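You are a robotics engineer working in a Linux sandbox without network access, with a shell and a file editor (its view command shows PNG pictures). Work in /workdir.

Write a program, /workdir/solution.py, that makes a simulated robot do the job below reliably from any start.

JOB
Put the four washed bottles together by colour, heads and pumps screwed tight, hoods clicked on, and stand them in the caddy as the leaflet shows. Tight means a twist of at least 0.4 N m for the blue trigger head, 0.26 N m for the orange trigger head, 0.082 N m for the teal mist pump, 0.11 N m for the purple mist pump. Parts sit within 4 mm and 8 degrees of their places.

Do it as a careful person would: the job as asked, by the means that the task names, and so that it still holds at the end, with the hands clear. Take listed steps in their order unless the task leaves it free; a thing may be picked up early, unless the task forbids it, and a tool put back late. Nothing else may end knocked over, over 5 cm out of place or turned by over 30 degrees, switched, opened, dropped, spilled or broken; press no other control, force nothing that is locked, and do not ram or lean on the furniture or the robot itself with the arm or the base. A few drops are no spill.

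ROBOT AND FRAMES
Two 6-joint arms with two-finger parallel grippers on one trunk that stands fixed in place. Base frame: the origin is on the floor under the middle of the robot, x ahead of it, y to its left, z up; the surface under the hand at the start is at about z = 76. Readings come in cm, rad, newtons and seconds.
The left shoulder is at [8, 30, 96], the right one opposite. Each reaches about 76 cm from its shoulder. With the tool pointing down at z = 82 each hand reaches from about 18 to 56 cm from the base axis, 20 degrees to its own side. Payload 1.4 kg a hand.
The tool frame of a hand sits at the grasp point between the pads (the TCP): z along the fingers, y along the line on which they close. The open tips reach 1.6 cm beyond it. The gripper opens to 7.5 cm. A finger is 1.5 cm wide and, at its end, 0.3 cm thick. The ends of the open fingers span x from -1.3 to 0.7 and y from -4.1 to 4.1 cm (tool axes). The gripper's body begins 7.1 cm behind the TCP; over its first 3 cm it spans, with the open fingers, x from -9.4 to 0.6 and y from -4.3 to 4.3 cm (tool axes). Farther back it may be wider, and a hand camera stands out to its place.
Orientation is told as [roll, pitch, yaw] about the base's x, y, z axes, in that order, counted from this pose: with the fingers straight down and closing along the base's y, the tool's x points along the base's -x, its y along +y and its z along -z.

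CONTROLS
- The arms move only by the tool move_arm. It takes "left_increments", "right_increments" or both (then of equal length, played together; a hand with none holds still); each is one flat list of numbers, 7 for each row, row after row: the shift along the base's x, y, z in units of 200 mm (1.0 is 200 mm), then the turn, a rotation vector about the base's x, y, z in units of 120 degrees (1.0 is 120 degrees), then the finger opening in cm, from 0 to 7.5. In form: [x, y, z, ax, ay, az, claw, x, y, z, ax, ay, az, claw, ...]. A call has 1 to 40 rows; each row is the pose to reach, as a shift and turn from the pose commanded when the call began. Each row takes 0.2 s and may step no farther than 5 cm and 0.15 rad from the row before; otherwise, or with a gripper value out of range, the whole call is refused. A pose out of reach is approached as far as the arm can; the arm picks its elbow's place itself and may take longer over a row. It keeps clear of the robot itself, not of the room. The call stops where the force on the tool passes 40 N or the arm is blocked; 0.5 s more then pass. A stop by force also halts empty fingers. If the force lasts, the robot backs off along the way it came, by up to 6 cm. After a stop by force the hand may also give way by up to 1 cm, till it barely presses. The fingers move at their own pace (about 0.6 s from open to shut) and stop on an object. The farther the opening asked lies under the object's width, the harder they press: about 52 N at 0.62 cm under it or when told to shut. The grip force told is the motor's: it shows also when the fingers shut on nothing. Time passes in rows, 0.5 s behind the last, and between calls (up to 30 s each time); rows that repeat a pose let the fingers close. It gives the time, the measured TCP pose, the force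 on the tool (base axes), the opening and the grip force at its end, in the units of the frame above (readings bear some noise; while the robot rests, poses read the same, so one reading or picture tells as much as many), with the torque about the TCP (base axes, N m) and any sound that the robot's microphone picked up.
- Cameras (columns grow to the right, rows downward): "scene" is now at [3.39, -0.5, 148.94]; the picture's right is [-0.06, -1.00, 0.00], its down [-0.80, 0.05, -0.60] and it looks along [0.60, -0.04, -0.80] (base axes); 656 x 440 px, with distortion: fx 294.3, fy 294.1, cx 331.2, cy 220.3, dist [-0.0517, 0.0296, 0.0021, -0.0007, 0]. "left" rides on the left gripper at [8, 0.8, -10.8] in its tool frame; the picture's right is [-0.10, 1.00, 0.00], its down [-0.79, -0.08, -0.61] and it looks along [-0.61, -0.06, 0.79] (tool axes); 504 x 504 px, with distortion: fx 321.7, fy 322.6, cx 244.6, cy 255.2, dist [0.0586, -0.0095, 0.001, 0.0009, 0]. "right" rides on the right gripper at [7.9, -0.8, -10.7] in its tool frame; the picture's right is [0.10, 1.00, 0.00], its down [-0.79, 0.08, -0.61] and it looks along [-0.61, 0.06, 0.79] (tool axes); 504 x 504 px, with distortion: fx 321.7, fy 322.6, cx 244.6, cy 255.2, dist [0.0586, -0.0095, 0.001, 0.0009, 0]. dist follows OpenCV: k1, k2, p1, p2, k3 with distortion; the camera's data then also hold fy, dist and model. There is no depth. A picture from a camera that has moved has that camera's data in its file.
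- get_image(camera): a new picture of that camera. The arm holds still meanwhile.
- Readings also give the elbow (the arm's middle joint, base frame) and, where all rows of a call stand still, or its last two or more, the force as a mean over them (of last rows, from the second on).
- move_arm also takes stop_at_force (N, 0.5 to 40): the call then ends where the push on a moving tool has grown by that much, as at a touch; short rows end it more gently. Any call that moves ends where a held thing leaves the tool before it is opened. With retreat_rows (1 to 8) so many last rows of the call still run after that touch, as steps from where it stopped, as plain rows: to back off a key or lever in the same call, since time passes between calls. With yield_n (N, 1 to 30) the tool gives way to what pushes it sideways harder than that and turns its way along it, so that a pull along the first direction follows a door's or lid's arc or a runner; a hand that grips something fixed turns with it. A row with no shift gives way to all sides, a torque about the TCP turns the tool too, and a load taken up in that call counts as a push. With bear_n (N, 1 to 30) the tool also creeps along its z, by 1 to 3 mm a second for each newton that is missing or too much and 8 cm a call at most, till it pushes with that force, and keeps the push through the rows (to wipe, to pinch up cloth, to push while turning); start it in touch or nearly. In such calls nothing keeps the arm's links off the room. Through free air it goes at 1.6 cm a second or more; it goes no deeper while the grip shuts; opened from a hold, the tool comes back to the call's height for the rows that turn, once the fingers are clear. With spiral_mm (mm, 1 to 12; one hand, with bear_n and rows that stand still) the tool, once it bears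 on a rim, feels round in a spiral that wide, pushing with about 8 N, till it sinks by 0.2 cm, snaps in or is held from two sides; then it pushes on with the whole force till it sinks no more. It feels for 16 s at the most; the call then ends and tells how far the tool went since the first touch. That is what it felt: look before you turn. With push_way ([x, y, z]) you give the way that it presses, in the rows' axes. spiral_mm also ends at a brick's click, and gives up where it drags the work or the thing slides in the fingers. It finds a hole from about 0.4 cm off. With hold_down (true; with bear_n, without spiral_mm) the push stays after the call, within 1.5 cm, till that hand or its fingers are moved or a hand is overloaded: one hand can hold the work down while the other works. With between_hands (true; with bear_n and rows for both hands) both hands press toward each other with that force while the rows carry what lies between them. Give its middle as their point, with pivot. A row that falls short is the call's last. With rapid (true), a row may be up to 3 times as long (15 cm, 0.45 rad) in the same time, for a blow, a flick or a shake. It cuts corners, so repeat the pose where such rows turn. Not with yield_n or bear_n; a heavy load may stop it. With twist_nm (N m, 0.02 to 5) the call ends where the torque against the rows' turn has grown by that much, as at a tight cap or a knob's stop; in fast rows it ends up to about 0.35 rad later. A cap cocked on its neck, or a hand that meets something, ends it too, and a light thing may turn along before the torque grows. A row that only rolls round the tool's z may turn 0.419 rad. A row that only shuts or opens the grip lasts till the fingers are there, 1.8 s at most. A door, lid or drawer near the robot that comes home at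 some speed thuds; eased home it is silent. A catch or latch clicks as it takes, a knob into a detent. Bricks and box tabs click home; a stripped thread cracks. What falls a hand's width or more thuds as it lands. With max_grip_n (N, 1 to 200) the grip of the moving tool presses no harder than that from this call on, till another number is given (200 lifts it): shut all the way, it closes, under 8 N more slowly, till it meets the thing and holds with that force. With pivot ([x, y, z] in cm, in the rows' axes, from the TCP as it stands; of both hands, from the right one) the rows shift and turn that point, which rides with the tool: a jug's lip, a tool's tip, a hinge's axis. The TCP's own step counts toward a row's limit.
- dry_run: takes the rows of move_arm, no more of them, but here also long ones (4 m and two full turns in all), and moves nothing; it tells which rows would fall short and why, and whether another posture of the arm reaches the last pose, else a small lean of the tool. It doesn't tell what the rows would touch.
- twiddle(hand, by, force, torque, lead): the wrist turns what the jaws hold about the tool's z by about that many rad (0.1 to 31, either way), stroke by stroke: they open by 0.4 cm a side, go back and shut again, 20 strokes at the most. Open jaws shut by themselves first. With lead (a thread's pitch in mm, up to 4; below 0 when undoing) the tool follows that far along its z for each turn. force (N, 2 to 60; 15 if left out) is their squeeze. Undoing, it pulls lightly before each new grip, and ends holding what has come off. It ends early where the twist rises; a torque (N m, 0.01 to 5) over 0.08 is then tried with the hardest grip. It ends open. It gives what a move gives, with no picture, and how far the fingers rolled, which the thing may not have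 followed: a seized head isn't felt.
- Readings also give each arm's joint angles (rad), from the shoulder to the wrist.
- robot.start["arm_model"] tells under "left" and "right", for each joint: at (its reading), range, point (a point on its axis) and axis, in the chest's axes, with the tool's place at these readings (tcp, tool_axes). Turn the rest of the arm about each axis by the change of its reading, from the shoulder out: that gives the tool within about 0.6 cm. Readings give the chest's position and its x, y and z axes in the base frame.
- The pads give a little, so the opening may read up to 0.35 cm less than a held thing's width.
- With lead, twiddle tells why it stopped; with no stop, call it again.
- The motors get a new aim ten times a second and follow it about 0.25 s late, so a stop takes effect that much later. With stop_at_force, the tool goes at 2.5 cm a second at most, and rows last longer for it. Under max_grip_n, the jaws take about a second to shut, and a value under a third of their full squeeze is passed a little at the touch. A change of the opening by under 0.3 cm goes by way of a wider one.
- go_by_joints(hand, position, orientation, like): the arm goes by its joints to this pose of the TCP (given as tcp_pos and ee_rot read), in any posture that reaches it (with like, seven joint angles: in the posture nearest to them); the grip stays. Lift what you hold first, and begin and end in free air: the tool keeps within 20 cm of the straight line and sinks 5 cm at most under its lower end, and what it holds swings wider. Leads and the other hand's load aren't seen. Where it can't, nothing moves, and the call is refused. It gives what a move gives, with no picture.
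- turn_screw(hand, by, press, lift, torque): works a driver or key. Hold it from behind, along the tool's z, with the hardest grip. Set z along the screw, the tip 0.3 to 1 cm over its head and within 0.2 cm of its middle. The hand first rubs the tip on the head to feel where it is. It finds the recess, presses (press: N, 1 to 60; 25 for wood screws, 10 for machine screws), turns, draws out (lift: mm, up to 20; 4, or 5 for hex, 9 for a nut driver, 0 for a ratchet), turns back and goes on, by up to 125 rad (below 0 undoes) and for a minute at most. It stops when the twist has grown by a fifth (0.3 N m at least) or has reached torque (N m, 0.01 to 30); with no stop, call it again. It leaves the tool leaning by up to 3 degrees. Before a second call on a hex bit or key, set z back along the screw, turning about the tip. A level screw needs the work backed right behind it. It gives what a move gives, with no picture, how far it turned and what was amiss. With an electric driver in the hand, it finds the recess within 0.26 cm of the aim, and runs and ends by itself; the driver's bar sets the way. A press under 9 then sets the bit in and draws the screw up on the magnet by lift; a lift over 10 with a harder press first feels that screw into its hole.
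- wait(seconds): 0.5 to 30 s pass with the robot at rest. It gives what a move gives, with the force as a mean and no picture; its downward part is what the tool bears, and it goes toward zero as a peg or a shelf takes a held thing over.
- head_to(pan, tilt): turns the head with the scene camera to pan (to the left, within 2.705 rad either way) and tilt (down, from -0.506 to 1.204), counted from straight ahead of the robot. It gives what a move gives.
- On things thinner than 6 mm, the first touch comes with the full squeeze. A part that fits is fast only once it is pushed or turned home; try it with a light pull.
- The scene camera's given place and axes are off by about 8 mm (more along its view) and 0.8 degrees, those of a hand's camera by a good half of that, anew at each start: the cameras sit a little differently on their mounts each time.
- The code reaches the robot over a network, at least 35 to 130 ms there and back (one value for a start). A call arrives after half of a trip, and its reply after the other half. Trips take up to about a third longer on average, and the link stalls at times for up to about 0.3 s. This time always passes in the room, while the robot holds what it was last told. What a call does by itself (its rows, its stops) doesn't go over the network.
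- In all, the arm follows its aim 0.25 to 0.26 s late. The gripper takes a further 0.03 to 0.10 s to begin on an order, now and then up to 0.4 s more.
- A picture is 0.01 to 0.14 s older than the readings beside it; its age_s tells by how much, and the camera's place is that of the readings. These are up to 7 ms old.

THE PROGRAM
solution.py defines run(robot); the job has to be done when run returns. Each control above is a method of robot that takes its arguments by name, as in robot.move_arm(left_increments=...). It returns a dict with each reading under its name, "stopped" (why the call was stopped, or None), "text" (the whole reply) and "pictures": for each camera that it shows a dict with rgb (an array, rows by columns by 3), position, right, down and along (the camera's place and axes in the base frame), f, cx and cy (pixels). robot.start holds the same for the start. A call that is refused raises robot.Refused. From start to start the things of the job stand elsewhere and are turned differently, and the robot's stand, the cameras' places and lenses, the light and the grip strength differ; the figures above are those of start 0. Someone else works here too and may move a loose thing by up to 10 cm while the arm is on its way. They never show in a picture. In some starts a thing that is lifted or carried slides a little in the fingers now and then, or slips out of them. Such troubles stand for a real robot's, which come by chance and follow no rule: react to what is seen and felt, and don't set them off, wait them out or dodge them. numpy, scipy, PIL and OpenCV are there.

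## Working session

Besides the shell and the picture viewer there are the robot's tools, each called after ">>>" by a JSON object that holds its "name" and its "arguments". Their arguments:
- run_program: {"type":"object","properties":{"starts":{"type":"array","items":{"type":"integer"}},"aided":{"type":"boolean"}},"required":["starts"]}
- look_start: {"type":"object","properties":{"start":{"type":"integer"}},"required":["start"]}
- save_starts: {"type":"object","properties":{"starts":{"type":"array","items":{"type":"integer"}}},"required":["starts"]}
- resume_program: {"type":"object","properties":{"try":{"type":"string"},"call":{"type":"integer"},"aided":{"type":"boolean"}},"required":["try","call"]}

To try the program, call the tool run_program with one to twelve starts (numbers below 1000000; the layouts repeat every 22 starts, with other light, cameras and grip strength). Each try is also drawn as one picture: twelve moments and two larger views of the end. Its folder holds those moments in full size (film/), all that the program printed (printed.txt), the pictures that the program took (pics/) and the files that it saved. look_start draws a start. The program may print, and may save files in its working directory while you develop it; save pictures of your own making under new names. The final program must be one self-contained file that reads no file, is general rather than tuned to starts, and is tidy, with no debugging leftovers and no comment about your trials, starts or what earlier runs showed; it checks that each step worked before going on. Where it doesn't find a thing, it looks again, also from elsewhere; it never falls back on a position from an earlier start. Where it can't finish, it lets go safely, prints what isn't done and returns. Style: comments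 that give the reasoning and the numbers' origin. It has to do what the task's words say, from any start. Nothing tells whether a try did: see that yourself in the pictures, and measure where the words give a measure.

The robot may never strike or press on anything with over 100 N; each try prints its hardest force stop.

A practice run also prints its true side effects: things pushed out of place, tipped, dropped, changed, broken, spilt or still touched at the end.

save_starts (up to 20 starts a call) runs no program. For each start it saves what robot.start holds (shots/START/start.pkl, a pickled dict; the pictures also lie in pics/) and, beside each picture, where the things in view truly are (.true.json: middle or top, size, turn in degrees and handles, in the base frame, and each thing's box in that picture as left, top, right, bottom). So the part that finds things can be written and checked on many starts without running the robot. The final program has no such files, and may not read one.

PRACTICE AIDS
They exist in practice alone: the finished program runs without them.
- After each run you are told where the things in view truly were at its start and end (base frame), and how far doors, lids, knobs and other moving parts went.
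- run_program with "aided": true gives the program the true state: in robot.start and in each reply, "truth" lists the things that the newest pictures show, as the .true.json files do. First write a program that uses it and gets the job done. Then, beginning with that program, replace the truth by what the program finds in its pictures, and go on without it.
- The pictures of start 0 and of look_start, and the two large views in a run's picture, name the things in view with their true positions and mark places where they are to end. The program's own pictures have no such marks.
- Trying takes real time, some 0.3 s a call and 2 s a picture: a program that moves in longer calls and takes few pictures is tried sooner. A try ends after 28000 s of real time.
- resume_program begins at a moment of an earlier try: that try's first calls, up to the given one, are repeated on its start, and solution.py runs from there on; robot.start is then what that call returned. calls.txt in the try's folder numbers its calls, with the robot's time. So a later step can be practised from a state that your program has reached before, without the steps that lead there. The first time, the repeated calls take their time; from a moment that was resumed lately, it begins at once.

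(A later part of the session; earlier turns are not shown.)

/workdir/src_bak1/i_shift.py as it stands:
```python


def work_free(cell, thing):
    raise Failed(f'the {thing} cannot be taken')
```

```bash
cd /workdir; cat src/h_hands.py src/i_shift.py
```

```text
# ---------------------------------------------------------------------------------------------
# Taking a thing and setting it down. A picture before each touch and after each grasp puts the
# thing's pose right as that hand sees it, so that what is left of the arm's error cancels.
# ---------------------------------------------------------------------------------------------

def creep(cell, arm, T, force=20):
    """A straight move among things. Joint friction alone reads as up to 15 N."""
    stopped = cell.line(arm, T, stop_at_force=force)
    if stopped:
        raise Failed(f'the {arm.hand} hand met something: {stopped}')


def touch_down(cell, arm, force):
    """Sinks till the hand presses down with that force."""
    cell.move(arm, [[0] * 6] * 4, bear_n=force, push_way=[0, 0, -1])


def approach(cell, arm, thing, where, opening):
    """Brings the fingers to BACK short of the pose that where() gives. It looks from farther off
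    first, in case someone has moved the thing to where the hand is going."""
    park(cell, cell.other(arm))
    hovers = arm.posture(np.array([shifted(backed(where(), back), rise * UP)
                                   for back, rise in ((10, 4), (12, 1), (7, 5), (9, 0), (4, 4), (BACK, 0))]))
    gap = np.min([clearance(arm, hovers, o, surroundings(cell, arm)) for o in (opening, arm.opening)], 0)
    if gap.max() < 0.8:
        cell.jaws(arm, opening)
        gap = clearance(arm, hovers, opening, surroundings(cell, arm))
    travel(cell, arm, hovers[np.argmax(np.where(leeway(hovers) > 0.04, np.minimum(gap, 0.8), -9))])
    cell.jaws(arm, opening)
    see_resting(cell, arm, thing, look(cell, arm))
    travel(cell, arm, arm.posture(backed(where(), BACK)))
    arm.refuge = arm.pose
    see_resting(cell, arm, thing, look(cell, arm))


def come_in(cell, arm, T):
    """The joints' friction is the same all along a straight way, so the hand settles on the way in."""
    cell.line(arm, backed(T, BACK - 1))
    cell.line(arm, backed(T, 2.4))
    cell.settle(arm, backed(T, 2.4))
    creep(cell, arm, T)
    cell.settle(arm, T, 0.12)


def grasp(cell, thing, pick):
    arm = pick.arm
    cell.note('pick', thing, pick)
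    approach(cell, arm, thing, lambda: thing.pose @ pick.tool, pick.opening)
    T = thing.pose @ pick.tool
    if room(arm, T[None], np.array([pick.opening]), np.array([pick.width]), 0, FIXTURES + cell.loose(thing))[0] < 0:
        raise Failed(f'the {thing} lies otherwise than it seemed')
    arm.pick = pick
    come_in(cell, arm, T)
    # Shutting centres the thing between the pads.
    grip = inv(arm.pose) @ thing.pose
    cell.jaws(arm, 0)
    thing.stationed = False
    if not max(SHUT, pick.width - 0.45) < arm.opening < pick.width + 0.25:
        thing.missing = True
        raise Failed(f'the fingers missed the {thing}')
    arm.held, arm.grip, arm.refuge = thing, pose((grip - inv(pick.tool))[:3, 3] * [1, 0, 1]) @ inv(pick.tool), None
    arm.locate()


def take(cell, thing, pick):
    grasp(cell, thing, pick)
    creep(cell, pick.arm, shifted(pick.arm.pose, pick.lift * UP), 25)
    see_held(cell, pick.arm, look(cell, pick.arm))


def let_go(cell, arm):
    thing, arm.held = arm.held, None
    arm.refuge = backed(arm.pose, BACK)
    cell.jaws(arm, arm.pick.opening)
    arm.pick = None
    cell.line(arm, backed(arm.pose, BACK), partly=True)
    see_resting(cell, arm, thing, look(cell, arm))


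def bring(cell, arm, goal, drop, base=None, exactly=False):
    """Takes what is held to drop over the goal, which may be a place on another thing, the base.
    Returns the tool's pose for the goal itself."""
    goal, thing = inv(base.pose) @ goal if base else goal, arm.held
    foot = thing.shape.low[2] * UP  # the point that goes in first

    def place():
        return (base.pose if base else HOME) @ goal
    park(cell, cell.other(arm))
    travel(cell, arm, arm.posture(shifted(place() @ inv(arm.grip), (drop + 0.8) * UP)))
    arm.refuge = arm.pose
    for _ in range(3):
        if exactly:
            seen = sight(cell, arm, base, place() @ inv(arm.grip))
        else:
            view = look(cell, arm)
            seen = see_held(cell, arm, view) or not base
            if base:
                see_resting(cell, arm, base, view)
        if not seen:
            raise Failed(f'the {thing} does not show in the fingers')
        error = at(place(), foot) - at(thing.pose, foot)
        cell.settle(arm, shifted(place() @ inv(arm.grip), drop * UP), 0.08 if exactly else 0.12, at(arm.grip, foot))
        if norm(error[:2]) < 1 and angle(place()[:3, 2], thing.pose[:3, 2]) < 3 * DEG:
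            break
    return place() @ inv(arm.grip)


def put_down(cell, arm, goal):
    T = bring(cell, arm, goal, 3)
    creep(cell, arm, shifted(T, 0.6 * UP))
    cell.settle(arm, shifted(T, 0.5 * UP), 0.15)
    creep(cell, arm, shifted(T, 0.1 * UP))
    touch_down(cell, arm, 3)
    let_go(cell, arm)


def unload(cell, arm):
    """Lets go of something that is held in an unknown way, low over a clear part of the mat."""
    x, y, around, tilt = RNG.uniform([-11, -30, 0, 0], [9, 32, 2 * np.pi, 0.6], (1500, 4)).T
    T = pose(np.c_[x, y, 0 * x + MAT_TOP + 3.5]) @ spin(2, around) @ spin(1, tilt) @ TOOL_DOWN
    free = gaps(T[:, :3, 3], FIXTURES + cell.loose(), 10, False)
    T = T[np.argmax(free + 30 * np.minimum(reachable(arm, T, np.zeros(len(T)), 14), 0.15))]
    park(cell, cell.other(arm))
    cell.line(arm, shifted(arm.pose, 6 * UP), partly=True, stop_at_force=12)
    travel(cell, arm, arm.posture(shifted(T, 14 * UP)))
    cell.line(arm, T, stop_at_force=8)
    if arm.held:
        arm.held.missing = True
    arm.held, arm.pick, arm.snagged = None, None, False
    cell.jaws(arm, 4)
    cell.line(arm, shifted(T, 14 * UP), stop_at_force=20)


def set_aside(cell, arm, goal=None):
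    """Sets down what is held: where it serves the goal, else where it rests well, else anyhow."""
    def choices():
        onward = stopovers(cell, arm.held, goal)
        yield onward
        yield stopovers(cell, arm.held, onward if goal else None)
        yield stopovers(cell, arm.held)
        T, _ = on_mat(cell, arm.held, 4000, RNG.uniform([40, -180], [140, 180], (500, 2)))
        yield Goal(T, 3, -12 * abs(T[:, 2, 2]), stopover=True)
    place = next((p for p in (find_place(cell, arm, c) for c in choices()) if p is not None), None)
    if place is None:
        return unload(cell, arm)
    put_down(cell, arm, place)


def advance(cell, thing, goal):
    """The Pick that takes a thing right to the goal. If there is none yet, it moves the thing on by
    one stage and returns None."""
    if cell.holder(thing):
        return set_aside(cell, cell.holder(thing), goal)
    inspect(cell, thing)
    pick, direct = find_route(cell, thing, goal)
    if direct:
        return pick
    if not pick:
        return work_free(cell, thing)
    take(cell, thing, pick)
    put_down(cell, pick.arm, pick.goal)


def fetch(cell, thing, goal):
    """Gets a thing into a hand that can set it at the goal. Returns that arm and the pose to use."""
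    for _ in range(16):
        arm = cell.holder(thing)
        place = find_place(cell, arm, goal) if arm else None
        if place is not None:
            return arm, place
        pick = advance(cell, thing, goal)
        if pick:
            take(cell, thing, pick)
    raise Failed(f'no grasp takes the {thing} where it has to go')


def stand(cell, bottle, station):
    put_down(cell, *fetch(cell, bottle, Goal(turned(station), 3)))
    bottle.stationed = True


def restation(cell, bottle):
    """Stands a bottle that cannot be worked on where it is at the best station elsewhere."""
    poses, _, stays = stations(cell, bottle)
    stand(cell, bottle, poses[min(stays, len(poses) - 1)])


def fetch_for(cell, part, bottle, height, drop, **needs):
    """Like fetch, for a part that goes on a bottle at that height. The bottle is first stood at
    the station that serves this best."""
    def over(poses, merits, count):
        return Goal(turned(poses @ pose(height * UP), count), drop, np.repeat(merits, count), **needs)
    for _ in range(20):
        poses, merits, stays = stations(cell, bottle)
        arm = cell.holder(part)
        place = find_place(cell, arm, over(poses[:1], 0, 48)) if arm and stays else None
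        if place is not None:
            return arm, place
        if cell.holder(bottle) or (arm and not stays):
            stand(cell, bottle, poses[np.argmax(merits - 0.08 * norm(poses[:, :3, 3] - part.middle, axis=1))])
            continue
        pick = advance(cell, part, over(poses, merits, 24))
        if pick:
            best = norm(poses[:, :2, 3] - pick.goal[:2, 3], axis=1).argmin()
            take(cell, part, pick) if stays and best == 0 else stand(cell, bottle, poses[best])
    raise Failed(f'no grasp takes the {part} to its bottle')


# ---------------------------------------------------------------------------------------------
# Getting a thing out from under a rack or out of a corner. If the fingers can get hold of it, a
# random tree finds a way out for both. If not, shut fingertips push it toward where they can;
# a push is foreseen only roughly, so the robot looks and plans anew after each.
# ---------------------------------------------------------------------------------------------

class Field:
    """The distance from some shapes on a grid, for quick tests of very many poses."""

    STEP, REACH = 0.2, 1.8

    def __init__(self, shapes, low, high, floor):
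        x, y, z = axes = [np.arange(a, b, self.STEP) for a, b in zip(low, high)]
        self.shapes, self.scale = shapes, pose(self.STEP / 2 - np.array(low))[:3] / self.STEP
        self.values = np.full((len(x), len(y), len(z)), self.REACH, np.float16)
        for along, sheet in zip(x, self.values) if floor else ():
            sheet[:] = np.minimum(z - ground(box([along], y, [0]), 0.2)[:, None], self.REACH)
        for solid, T in ((solid, T) for shape, T in shapes for solid in shape.solids):
            i, j, k = (slice(*np.searchsorted(axis, (c.min() - self.REACH, c.max() + self.REACH)))
                       for axis, c in zip(axes, carry(T, solid.corners).T))
            points = carry(inv(T), box([0], y[j], z[k]))
            for along, sheet in zip(x[i], self.values[i, j, k]):
                sheet[:] = np.minimum(sheet, solid.gap(points + along * T[0, :3]).reshape(sheet.shape))

    def at(self, T, points, slide=0.0, opening=0.0):
        """The distance of each of a body's points, for each of its poses T. See probes for the rest."""
        rows = self.scale @ T
        rows = np.float32(np.concatenate([rows, rows[..., 1:2] * np.reshape(opening, (-1, 1, 1))], 2))
        columns = np.float32(np.c_[points, np.ones(len(points)), np.zeros(len(points)) + slide].T)
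        index = 0
        for axis, size in enumerate(self.values.shape):
            index = index * size + (rows[:, axis] @ columns).clip(0, size - 1).astype(np.int32)
        return np.float32(self.values.ravel()[index])

    def hand(self, arm, T, opening, least, backs=(0,)):
        """The hand's clearance at tool poses T and backed off from them. Once it is under least,
        it is not worked out further."""
        points, slide, margin = probes(arm.hand)
        found, opening = np.full(len(T), 9.0), np.zeros(len(T)) + opening
        for part, back in itertools.product((np.s_[::31], np.s_[::6], np.s_[:]), backs):
            for i in batches(np.flatnonzero(found > least), 1000, len(T)):
                values = self.at(backed(T[i], back), points[part], slide[part, 1], opening[i])
                found[i] = np.minimum(found[i], (values - margin[part]).min(1))
        return found

    def arm(self, arm, T, opening, least, backs=(0,)):
        """The same for the whole arm, and below zero out of its reach."""
        found, opening = self.hand(arm, T, opening, least, backs), np.zeros(len(T)) + opening
        for back in {backs[0], backs[-1]}:
            for i in batches(np.flatnonzero(found > least), 5000, len(T)):
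                q = arm.posture(backed(T[i], back))
                found[i] = np.minimum(found[i], np.where(leeway(q) > 0.07, limb_clearance(arm, q, opening[i], self.shapes), -1))
        return found

    def contact(self, frame, T, points):
        """With this field at frame and a body at poses T: the depth and place of the body's deepest
        point, and the level way out there, which is short on a surface that faces up or down."""
        values = self.at(inv(frame) @ T, points)
        place = at(T, points[values.argmin(1)])
        around = self.at(inv(frame) @ pose(place), 0.3 * np.array([[1, 0, 0], [0, 1, 0], [-1, 0, 0], [0, -1, 0]]))
        return -values.min(1), place, (around[:, :2] - around[:, 2:]) / 0.6

    def shelter(self):
        """A like field of how far a point has to go sideways till it is free to rise."""
        field, covered = copy.copy(self), np.zeros(self.values.shape[:2], bool)
        field.values = np.zeros_like(self.values)
        for k in reversed(range(self.values.shape[2])):
            covered |= (self.values[..., k] < 0.9) & (k * self.STEP > 2.5)  # the mat itself covers nothing
            field.values[..., k] = cv2.distanceTransform(np.uint8(covered), cv2.DIST_L2, 3) * self.STEP
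        return field


WAY_IN = (0, 1.5, 3, BACK)


def find_way_out(field, thing, picks, margin):
    """One of an arm's picks, and tool poses that take it with the thing out into the open; or None."""
    arm, skin, shelter = picks[0].arm, thing.shape.skin(0.5), field.shelter()
    grips, widths = inv(np.array([p.tool for p in picks])), np.array([p.width for p in picks])

    def rooms(T, k):
        return np.c_[field.arm(arm, T, widths[k], 0), field.at(T @ grips[k], skin).min(1)]

    def passes(A, B, k):
        """Which straight moves keep the margin, or at least gain on what they start with."""
        steps, good, before = step_between(A, B, A[:, :3, 3]), np.ones(len(A), bool), rooms(A, k)
        lengths = norm(steps[:, :3], axis=1) + 10 * norm(steps[:, 3:], axis=1)
        for part in np.linspace(1, 0, int(lengths.max() / 0.6) + 2)[:-1]:
            i = np.flatnonzero(good)
            need = np.minimum(margin, before[i] + 0.1 * (part * lengths[i, None] - 1))
            good[i] = (rooms(nudged(A[i], part * steps[i], A[i, :3, 3]), k[i]) >= need).all(1)
        return good

    def still_in(T, k):
        depths = np.c_[shelter.at(T @ grips[k], skin), shelter.at(T, probes(arm.hand)[0][::4])]
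        return depths.max(1) + 8 * depths.mean(1) + np.maximum(0.9 - rooms(T, k), 0).sum(1)

    T, k, parent = thing.pose @ inv(grips), np.arange(len(picks)), np.full(len(picks), -1)
    handicap = 0.5 * (picks[0].merit - np.array([p.merit for p in picks]))
    costs = still_in(T, k) + handicap
    for _ in range(70):
        # A node that was tried grows dearer, so that the tree also spreads out of dead ends.
        i = np.argsort(costs + RNG.exponential(1, len(costs)))[:40]
        costs[i] += 1
        i = np.repeat(i, 12)
        turns = RNG.normal(size=(len(i), 3)) * RNG.choice([[0, 0, 0], [0, 0, 0], [0, 0, 0.25], [0.12] * 3], len(i))
        shifts = unit(RNG.normal(size=(len(i), 3)) * [1, 1, 0.7]) * RNG.uniform(1, 3.5, (len(i), 1))
        new = nudged(T[i], np.c_[shifts, turns], T[i, :3, 3])
        good = passes(T[i], new, k[i])
        i, new = i[good], new[good]
        left = still_in(new, k[i])
        T, k, parent, costs = np.r_[T, new], np.r_[k, k[i]], np.r_[parent, i], np.r_[costs, left + handicap[k[i]]]
        if (left == 0).any():
            break
    else:
        return None
    trail = [len(T) - len(new) + np.argmin(handicap[k[i]] + 99 * (left > 0))]
    while parent[trail[0]] >= 0:
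        trail.insert(0, parent[trail[0]])
    # Shortcuts: from each pose on to the last one that it reaches straight.
    way, n = [], 0
    while n < len(trail) - 1:
        later = trail[n + 1:]
        n += 1 + np.flatnonzero(passes(T[[trail[n]] * len(later)], T[later], k[later])).max(initial=0)
        way.append(T[trail[n]])
    return picks[k[trail[0]]], way


def draw_out(cell, thing, pick, way):
    arm, planned = pick.arm, thing.pose @ pick.tool
    grasp(cell, thing, pick)
    # The way is one past the furniture, so it shifts with the hand but does not turn with it.
    trail = [arm.pose]
    for T in way:
        stopped = cell.line(arm, pose(T[:3, 3] - planned[:3, 3] + trail[0][:3, 3],
                                      T[:3, :3] @ planned[:3, :3].T @ trail[0][:3, :3]), 0.25, stop_at_force=20)
        if stopped:
            for back in reversed(trail):
                cell.line(arm, back, 0.25, stop_at_force=25)
            let_go(cell, arm)
            raise Failed(f'the {thing} is caught on something')
        trail.append(arm.pose)
    see_held(cell, arm, look(cell, arm))


def fingertip_poses(field, arm, spot):
    """Tool poses with the shut fingertips low round a spot, to which the hand can come in, and
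    their merits. Tight places are found by varying the poses that fit near by."""
    count = 30000
    tips = spot + RNG.normal(0, 7, (count, 3))
    tips[:, 2] = ground(tips) + RNG.uniform(0.45, 2.8, count)
    around, tilt, roll = RNG.uniform(0, [2 * np.pi, 65 * DEG, 2 * np.pi], (count, 3)).T
    T = pose(tips) @ spin(2, around) @ spin(1, tilt) @ spin(2, roll) @ TOOL_DOWN
    for _ in range(5):
        tips = T[:, :3, 3] - ground(T[:, :3, 3])[:, None] * UP
        T, tips = backed(T[tips[:, 2] < 2.8], FINGERTIP), tips[tips[:, 2] < 2.8]
        gap = field.arm(arm, T, 0, 0.3, WAY_IN)
        merits = comfort(arm, T, leeway(arm.posture(T)), gap - 0.2)
        best = np.argsort(-merits - 99 * (gap > 0.3))[:np.sum(gap > 0.3)]
        # One for each small cell and side that the fingers come from.
        cells = np.c_[tips[best] // [1, 1, 0.8], T[best, :2, 2] > 0]
        best = best[np.unique(cells, axis=0, return_index=True)[1]]
        found, T = (T[best], merits[best]), backed(T[best], -FINGERTIP)
        if len(T):
            again = T[np.argsort(norm(T[:, :3, 3] - spot, axis=1) * RNG.random(len(T)))[np.arange(count) % min(len(T), 2000)]]
            T = np.r_[T, nudged(again, RNG.normal(size=(count, 6)) * [0.8, 0.8, 0.4, 0.12, 0.12, 0.2], again[:, :3, 3])]
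    return found


def give_way(shape, T, depth, place, normal, stroke, friction):
    """Poses of a thing on the mat after a contact has moved it out by depth. It slides as if it
    rested on a ring of 2.5 cm; the contact sticks to the stroke as far as friction allows."""
    radius, middle, normal = 2.5, at(T, shape.centre), unit(normal)
    lever, along = (place - middle)[:, 1::-1] * [-1, 1] / radius, normal[:, ::-1] * [-1, 1]
    sticking = stroke - lever * (np.sum(lever * stroke, 1) / (1 + np.sum(lever ** 2, 1)))[:, None]
    slant = np.sum(sticking * along, 1) / np.maximum(np.sum(sticking * normal, 1), 1e-3)
    force = normal + along * np.clip(slant, -friction, friction)[:, None]
    moment = np.sum(lever * force, 1)
    size = np.clip(depth, 0, 0.5) / np.maximum(1 + moment * np.sum(lever * normal, 1), 0.5)
    return nudged(T, size[:, None] * np.c_[force, np.zeros((len(T), 3)), moment / radius], middle)


def foresee(field, own, shape, start, arm, tools, ways):
    """Rows of what level strokes from tools along ways may lead to: which stroke, how far it goes,
    how near the hand came to anything, and the pose that a thing at start is then in."""
    points = probes(arm.hand)[0]
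    tips, skin, found = points[points[:, 2] > -4][::3], shape.skin(0.7), []
    i, T, gap = np.arange(len(tools)), np.tile(start, (len(tools), 1, 1)), np.full(len(tools), 2.0)
    for step in range(1, 28):
        if not len(i):
            break
        hand = shifted(tools[i], 0.3 * step * ways[i])
        for _ in range(2):
            # A touch counts only if it would still happen with the hand a little higher.
            depth, place, normal = own.contact(T, shifted(hand, 0.3 * UP), tips)
            T = give_way(shape, T, depth, place, -normal, ways[i, :2], 0.5)
            T = give_way(shape, T, *field.contact(HOME, shifted(T, 0.4 * UP), skin), ways[i, :2], 0)
        # It ends where the thing jams, or the fingers would ride up on it.
        going = (own.contact(T, hand, tips)[0] < 0.35) & ((depth < 0) | (norm(normal, axis=1) > 0.6))
        if step % 3 == 0:
            gap = np.minimum(gap, field.arm(arm, hand, 0, 0.3))
            going &= gap > 0.3
            found += [(k, 0.3 * step, g, A) for k, g, A in zip(i[going], gap[going], T[going])]
        i, T, gap = i[going], T[going], gap[going]
    return found


def find_push(field, thing, arms):
    """The first of the fewest pushes that bring a thing to where it can be grasped: the arm, the
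    tool's pose, its stroke and the thing's pose after that. None if no push helps."""
    shape, own = thing.shape, Field([(thing.shape, HOME)], thing.shape.low - 2, thing.shape.high + 2, False)
    grasps = Grasps(shape, thing.pose, 8000)
    grasps.keep((above_bench(thing.pose @ grasps.tool, grasps.opening) > 0.3) & (grasps.opening - grasps.width > 0.8))
    grasps.keep(np.argsort(-grasps.merit - RNG.uniform(0, 4, len(grasps.tool)))[:500])
    grasps.keep(grasps.fits('left', shape, slice(None)) > 0.25)

    def graspable(poses, count):
        k = RNG.integers(len(grasps.tool), size=len(poses) * count)
        tools = np.repeat(poses, count, 0) @ grasps.tool[k]
        return sum(field.arm(arm, tools, grasps.opening[k], 0.25, WAY_IN) > 0.25 for arm in arms).reshape(-1, count).mean(1)

    def places(poses):
        """x, y and the turn from the present pose, as a point on a circle of 4 cm."""
        return np.c_[at(poses, shape.centre)[:, :2], 4 * (poses @ inv(thing.pose))[:, :2, 0]]

    targets = nudged(thing.pose, RNG.normal(size=(6000, 6)) * [7, 7, 0, 0, 0, 1.5], thing.middle)
    targets = targets[field.at(shifted(targets, 0.4 * UP), shape.skin(1.0)).min(1) > 0]
    targets = targets[graspable(targets, 12) > 0]
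    if not len(targets):
        return None
    targets, pools = KDTree(places(targets)), {arm: fingertip_poses(field, arm, thing.middle) for arm in arms}
    queue, seen, count = [(0, 0, 0, thing.pose, None)], set(), itertools.count(1)
    best = targets.query(places(thing.pose[None]))[0][0] - 0.3, None
    for _ in range(60):
        if not queue:
            break
        _, _, spent, start, first = heapq.heappop(queue)
        results = []
        for arm, (tools, merits) in pools.items():
            near = own.hand(arm, inv(start) @ tools, 0, 0.35, WAY_IN)
            i = np.flatnonzero((near > 0.35) & (own.at(inv(start) @ tools, FINGERTIP * UP[None])[:, 0] < 1.7))
            i = i[RNG.integers(len(i), size=1500 if first is None else 500)] if len(i) else i
            ways = at(spin(2, RNG.uniform(0, 2 * np.pi, len(i))), [1, 0, 0])
            meets = own.at(inv(start) @ shifted(tools[i], 1.5 * ways), FINGERTIP * UP[None])[:, 0] < 0.6
            i, ways = i[meets], ways[meets]
            results += [(spent + 2.5 + 0.05 * far - 0.3 * merits[i[k]] - min(gap, 0.8), (arm, tools[i[k]], far * ways[k], T))
                        for k, far, gap, T in foresee(field, own, shape, start, arm, tools[i], ways)]
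        if not results:
            continue
        costs, poses = np.array([r[0] for r in results]), np.array([r[1][3] for r in results])
        left = targets.query(places(poses))[0]
        order = np.argsort(costs + left)
        order = order[np.sort(np.unique(places(poses[order]) // 0.8, axis=0, return_index=True)[1])]
        shares = graspable(poses[order[:80]], 120)
        if shares.max() > 0.02:
            return first or results[order[np.argmax(np.log(shares + 1e-6) - costs[order[:80]])]][1]
        for j in order:
            key = tuple(places(poses[j:j + 1])[0] // 1.5)
            if key not in seen:
                seen.add(key)
                heapq.heappush(queue, (left[j] + costs[j], next(count), costs[j] + 1.5, poses[j], first or results[j][1]))
                best = min(best, (left[j], first or results[j][1]), key=lambda b: b[0])
    return best[1]


def push(cell, thing, arm, T, stroke, outcome):
    cell.note('text', 'PUSH', thing, arm.hand, T[:3, 3], T[:3, 2], stroke, outcome[:3, 3], outcome[:3, 2])
    approach(cell, arm, thing, lambda: T, 0)
    if room(arm, T[None], np.zeros(1), np.zeros(1), 0, FIXTURES + cell.loose())[0] < 0:
        raise Failed(f'the {thing} lies otherwise than it seemed')
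    come_in(cell, arm, T)
    thing.pose, thing.missing, thing.inspected = outcome, True, False
    cell.line(arm, shifted(T, stroke), stop_at_force=15)
    cell.line(arm, T, stop_at_force=20)
    retreat(cell, arm)
    refit(cell, thing, [cell.hand_view(arm)], resting(thing, 0.8, 10), 6, 0.86)
    find_missing(cell)
    if thing.missing:
        raise Failed(f'the {thing} is lost')


def work_free(cell, thing):
    """One move toward freeing a thing that no grasp can lift straight up."""
    if (lift_needed(cell, thing, thing.pose) or 0) > 3:
        raise Failed(f'no grasp reaches the {thing}')
    x, y, _ = thing.middle
    field = Field(FIXTURES + cell.loose(thing), (x - 32, y - 32, BENCH_TOP - 0.5), (x + 32, y + 32, 102), True)
    choices = []
    for arm in cell.free_arms():
        grasps = Grasps(thing.shape, thing.pose, 100000)
        grasps.keep(field.arm(arm, thing.pose @ grasps.tool, grasps.opening, 0.12, WAY_IN) > 0.12)
        choices += filter(None, [find_picks(arm, thing.shape, thing.pose, 0, standing_by(cell, arm, thing), grasps)[:12]])
    for margin, picks in itertools.product((0.6, 0.25), sorted(choices, key=lambda picks: -picks[0].merit)):
        found = find_way_out(field, thing, picks, margin)
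        if found:
            return draw_out(cell, thing, *found)
    found = find_push(field, thing, cell.free_arms())
    if not found:
        raise Failed(f'neither a grasp nor a push frees the {thing}')
    push(cell, thing, *found)
```

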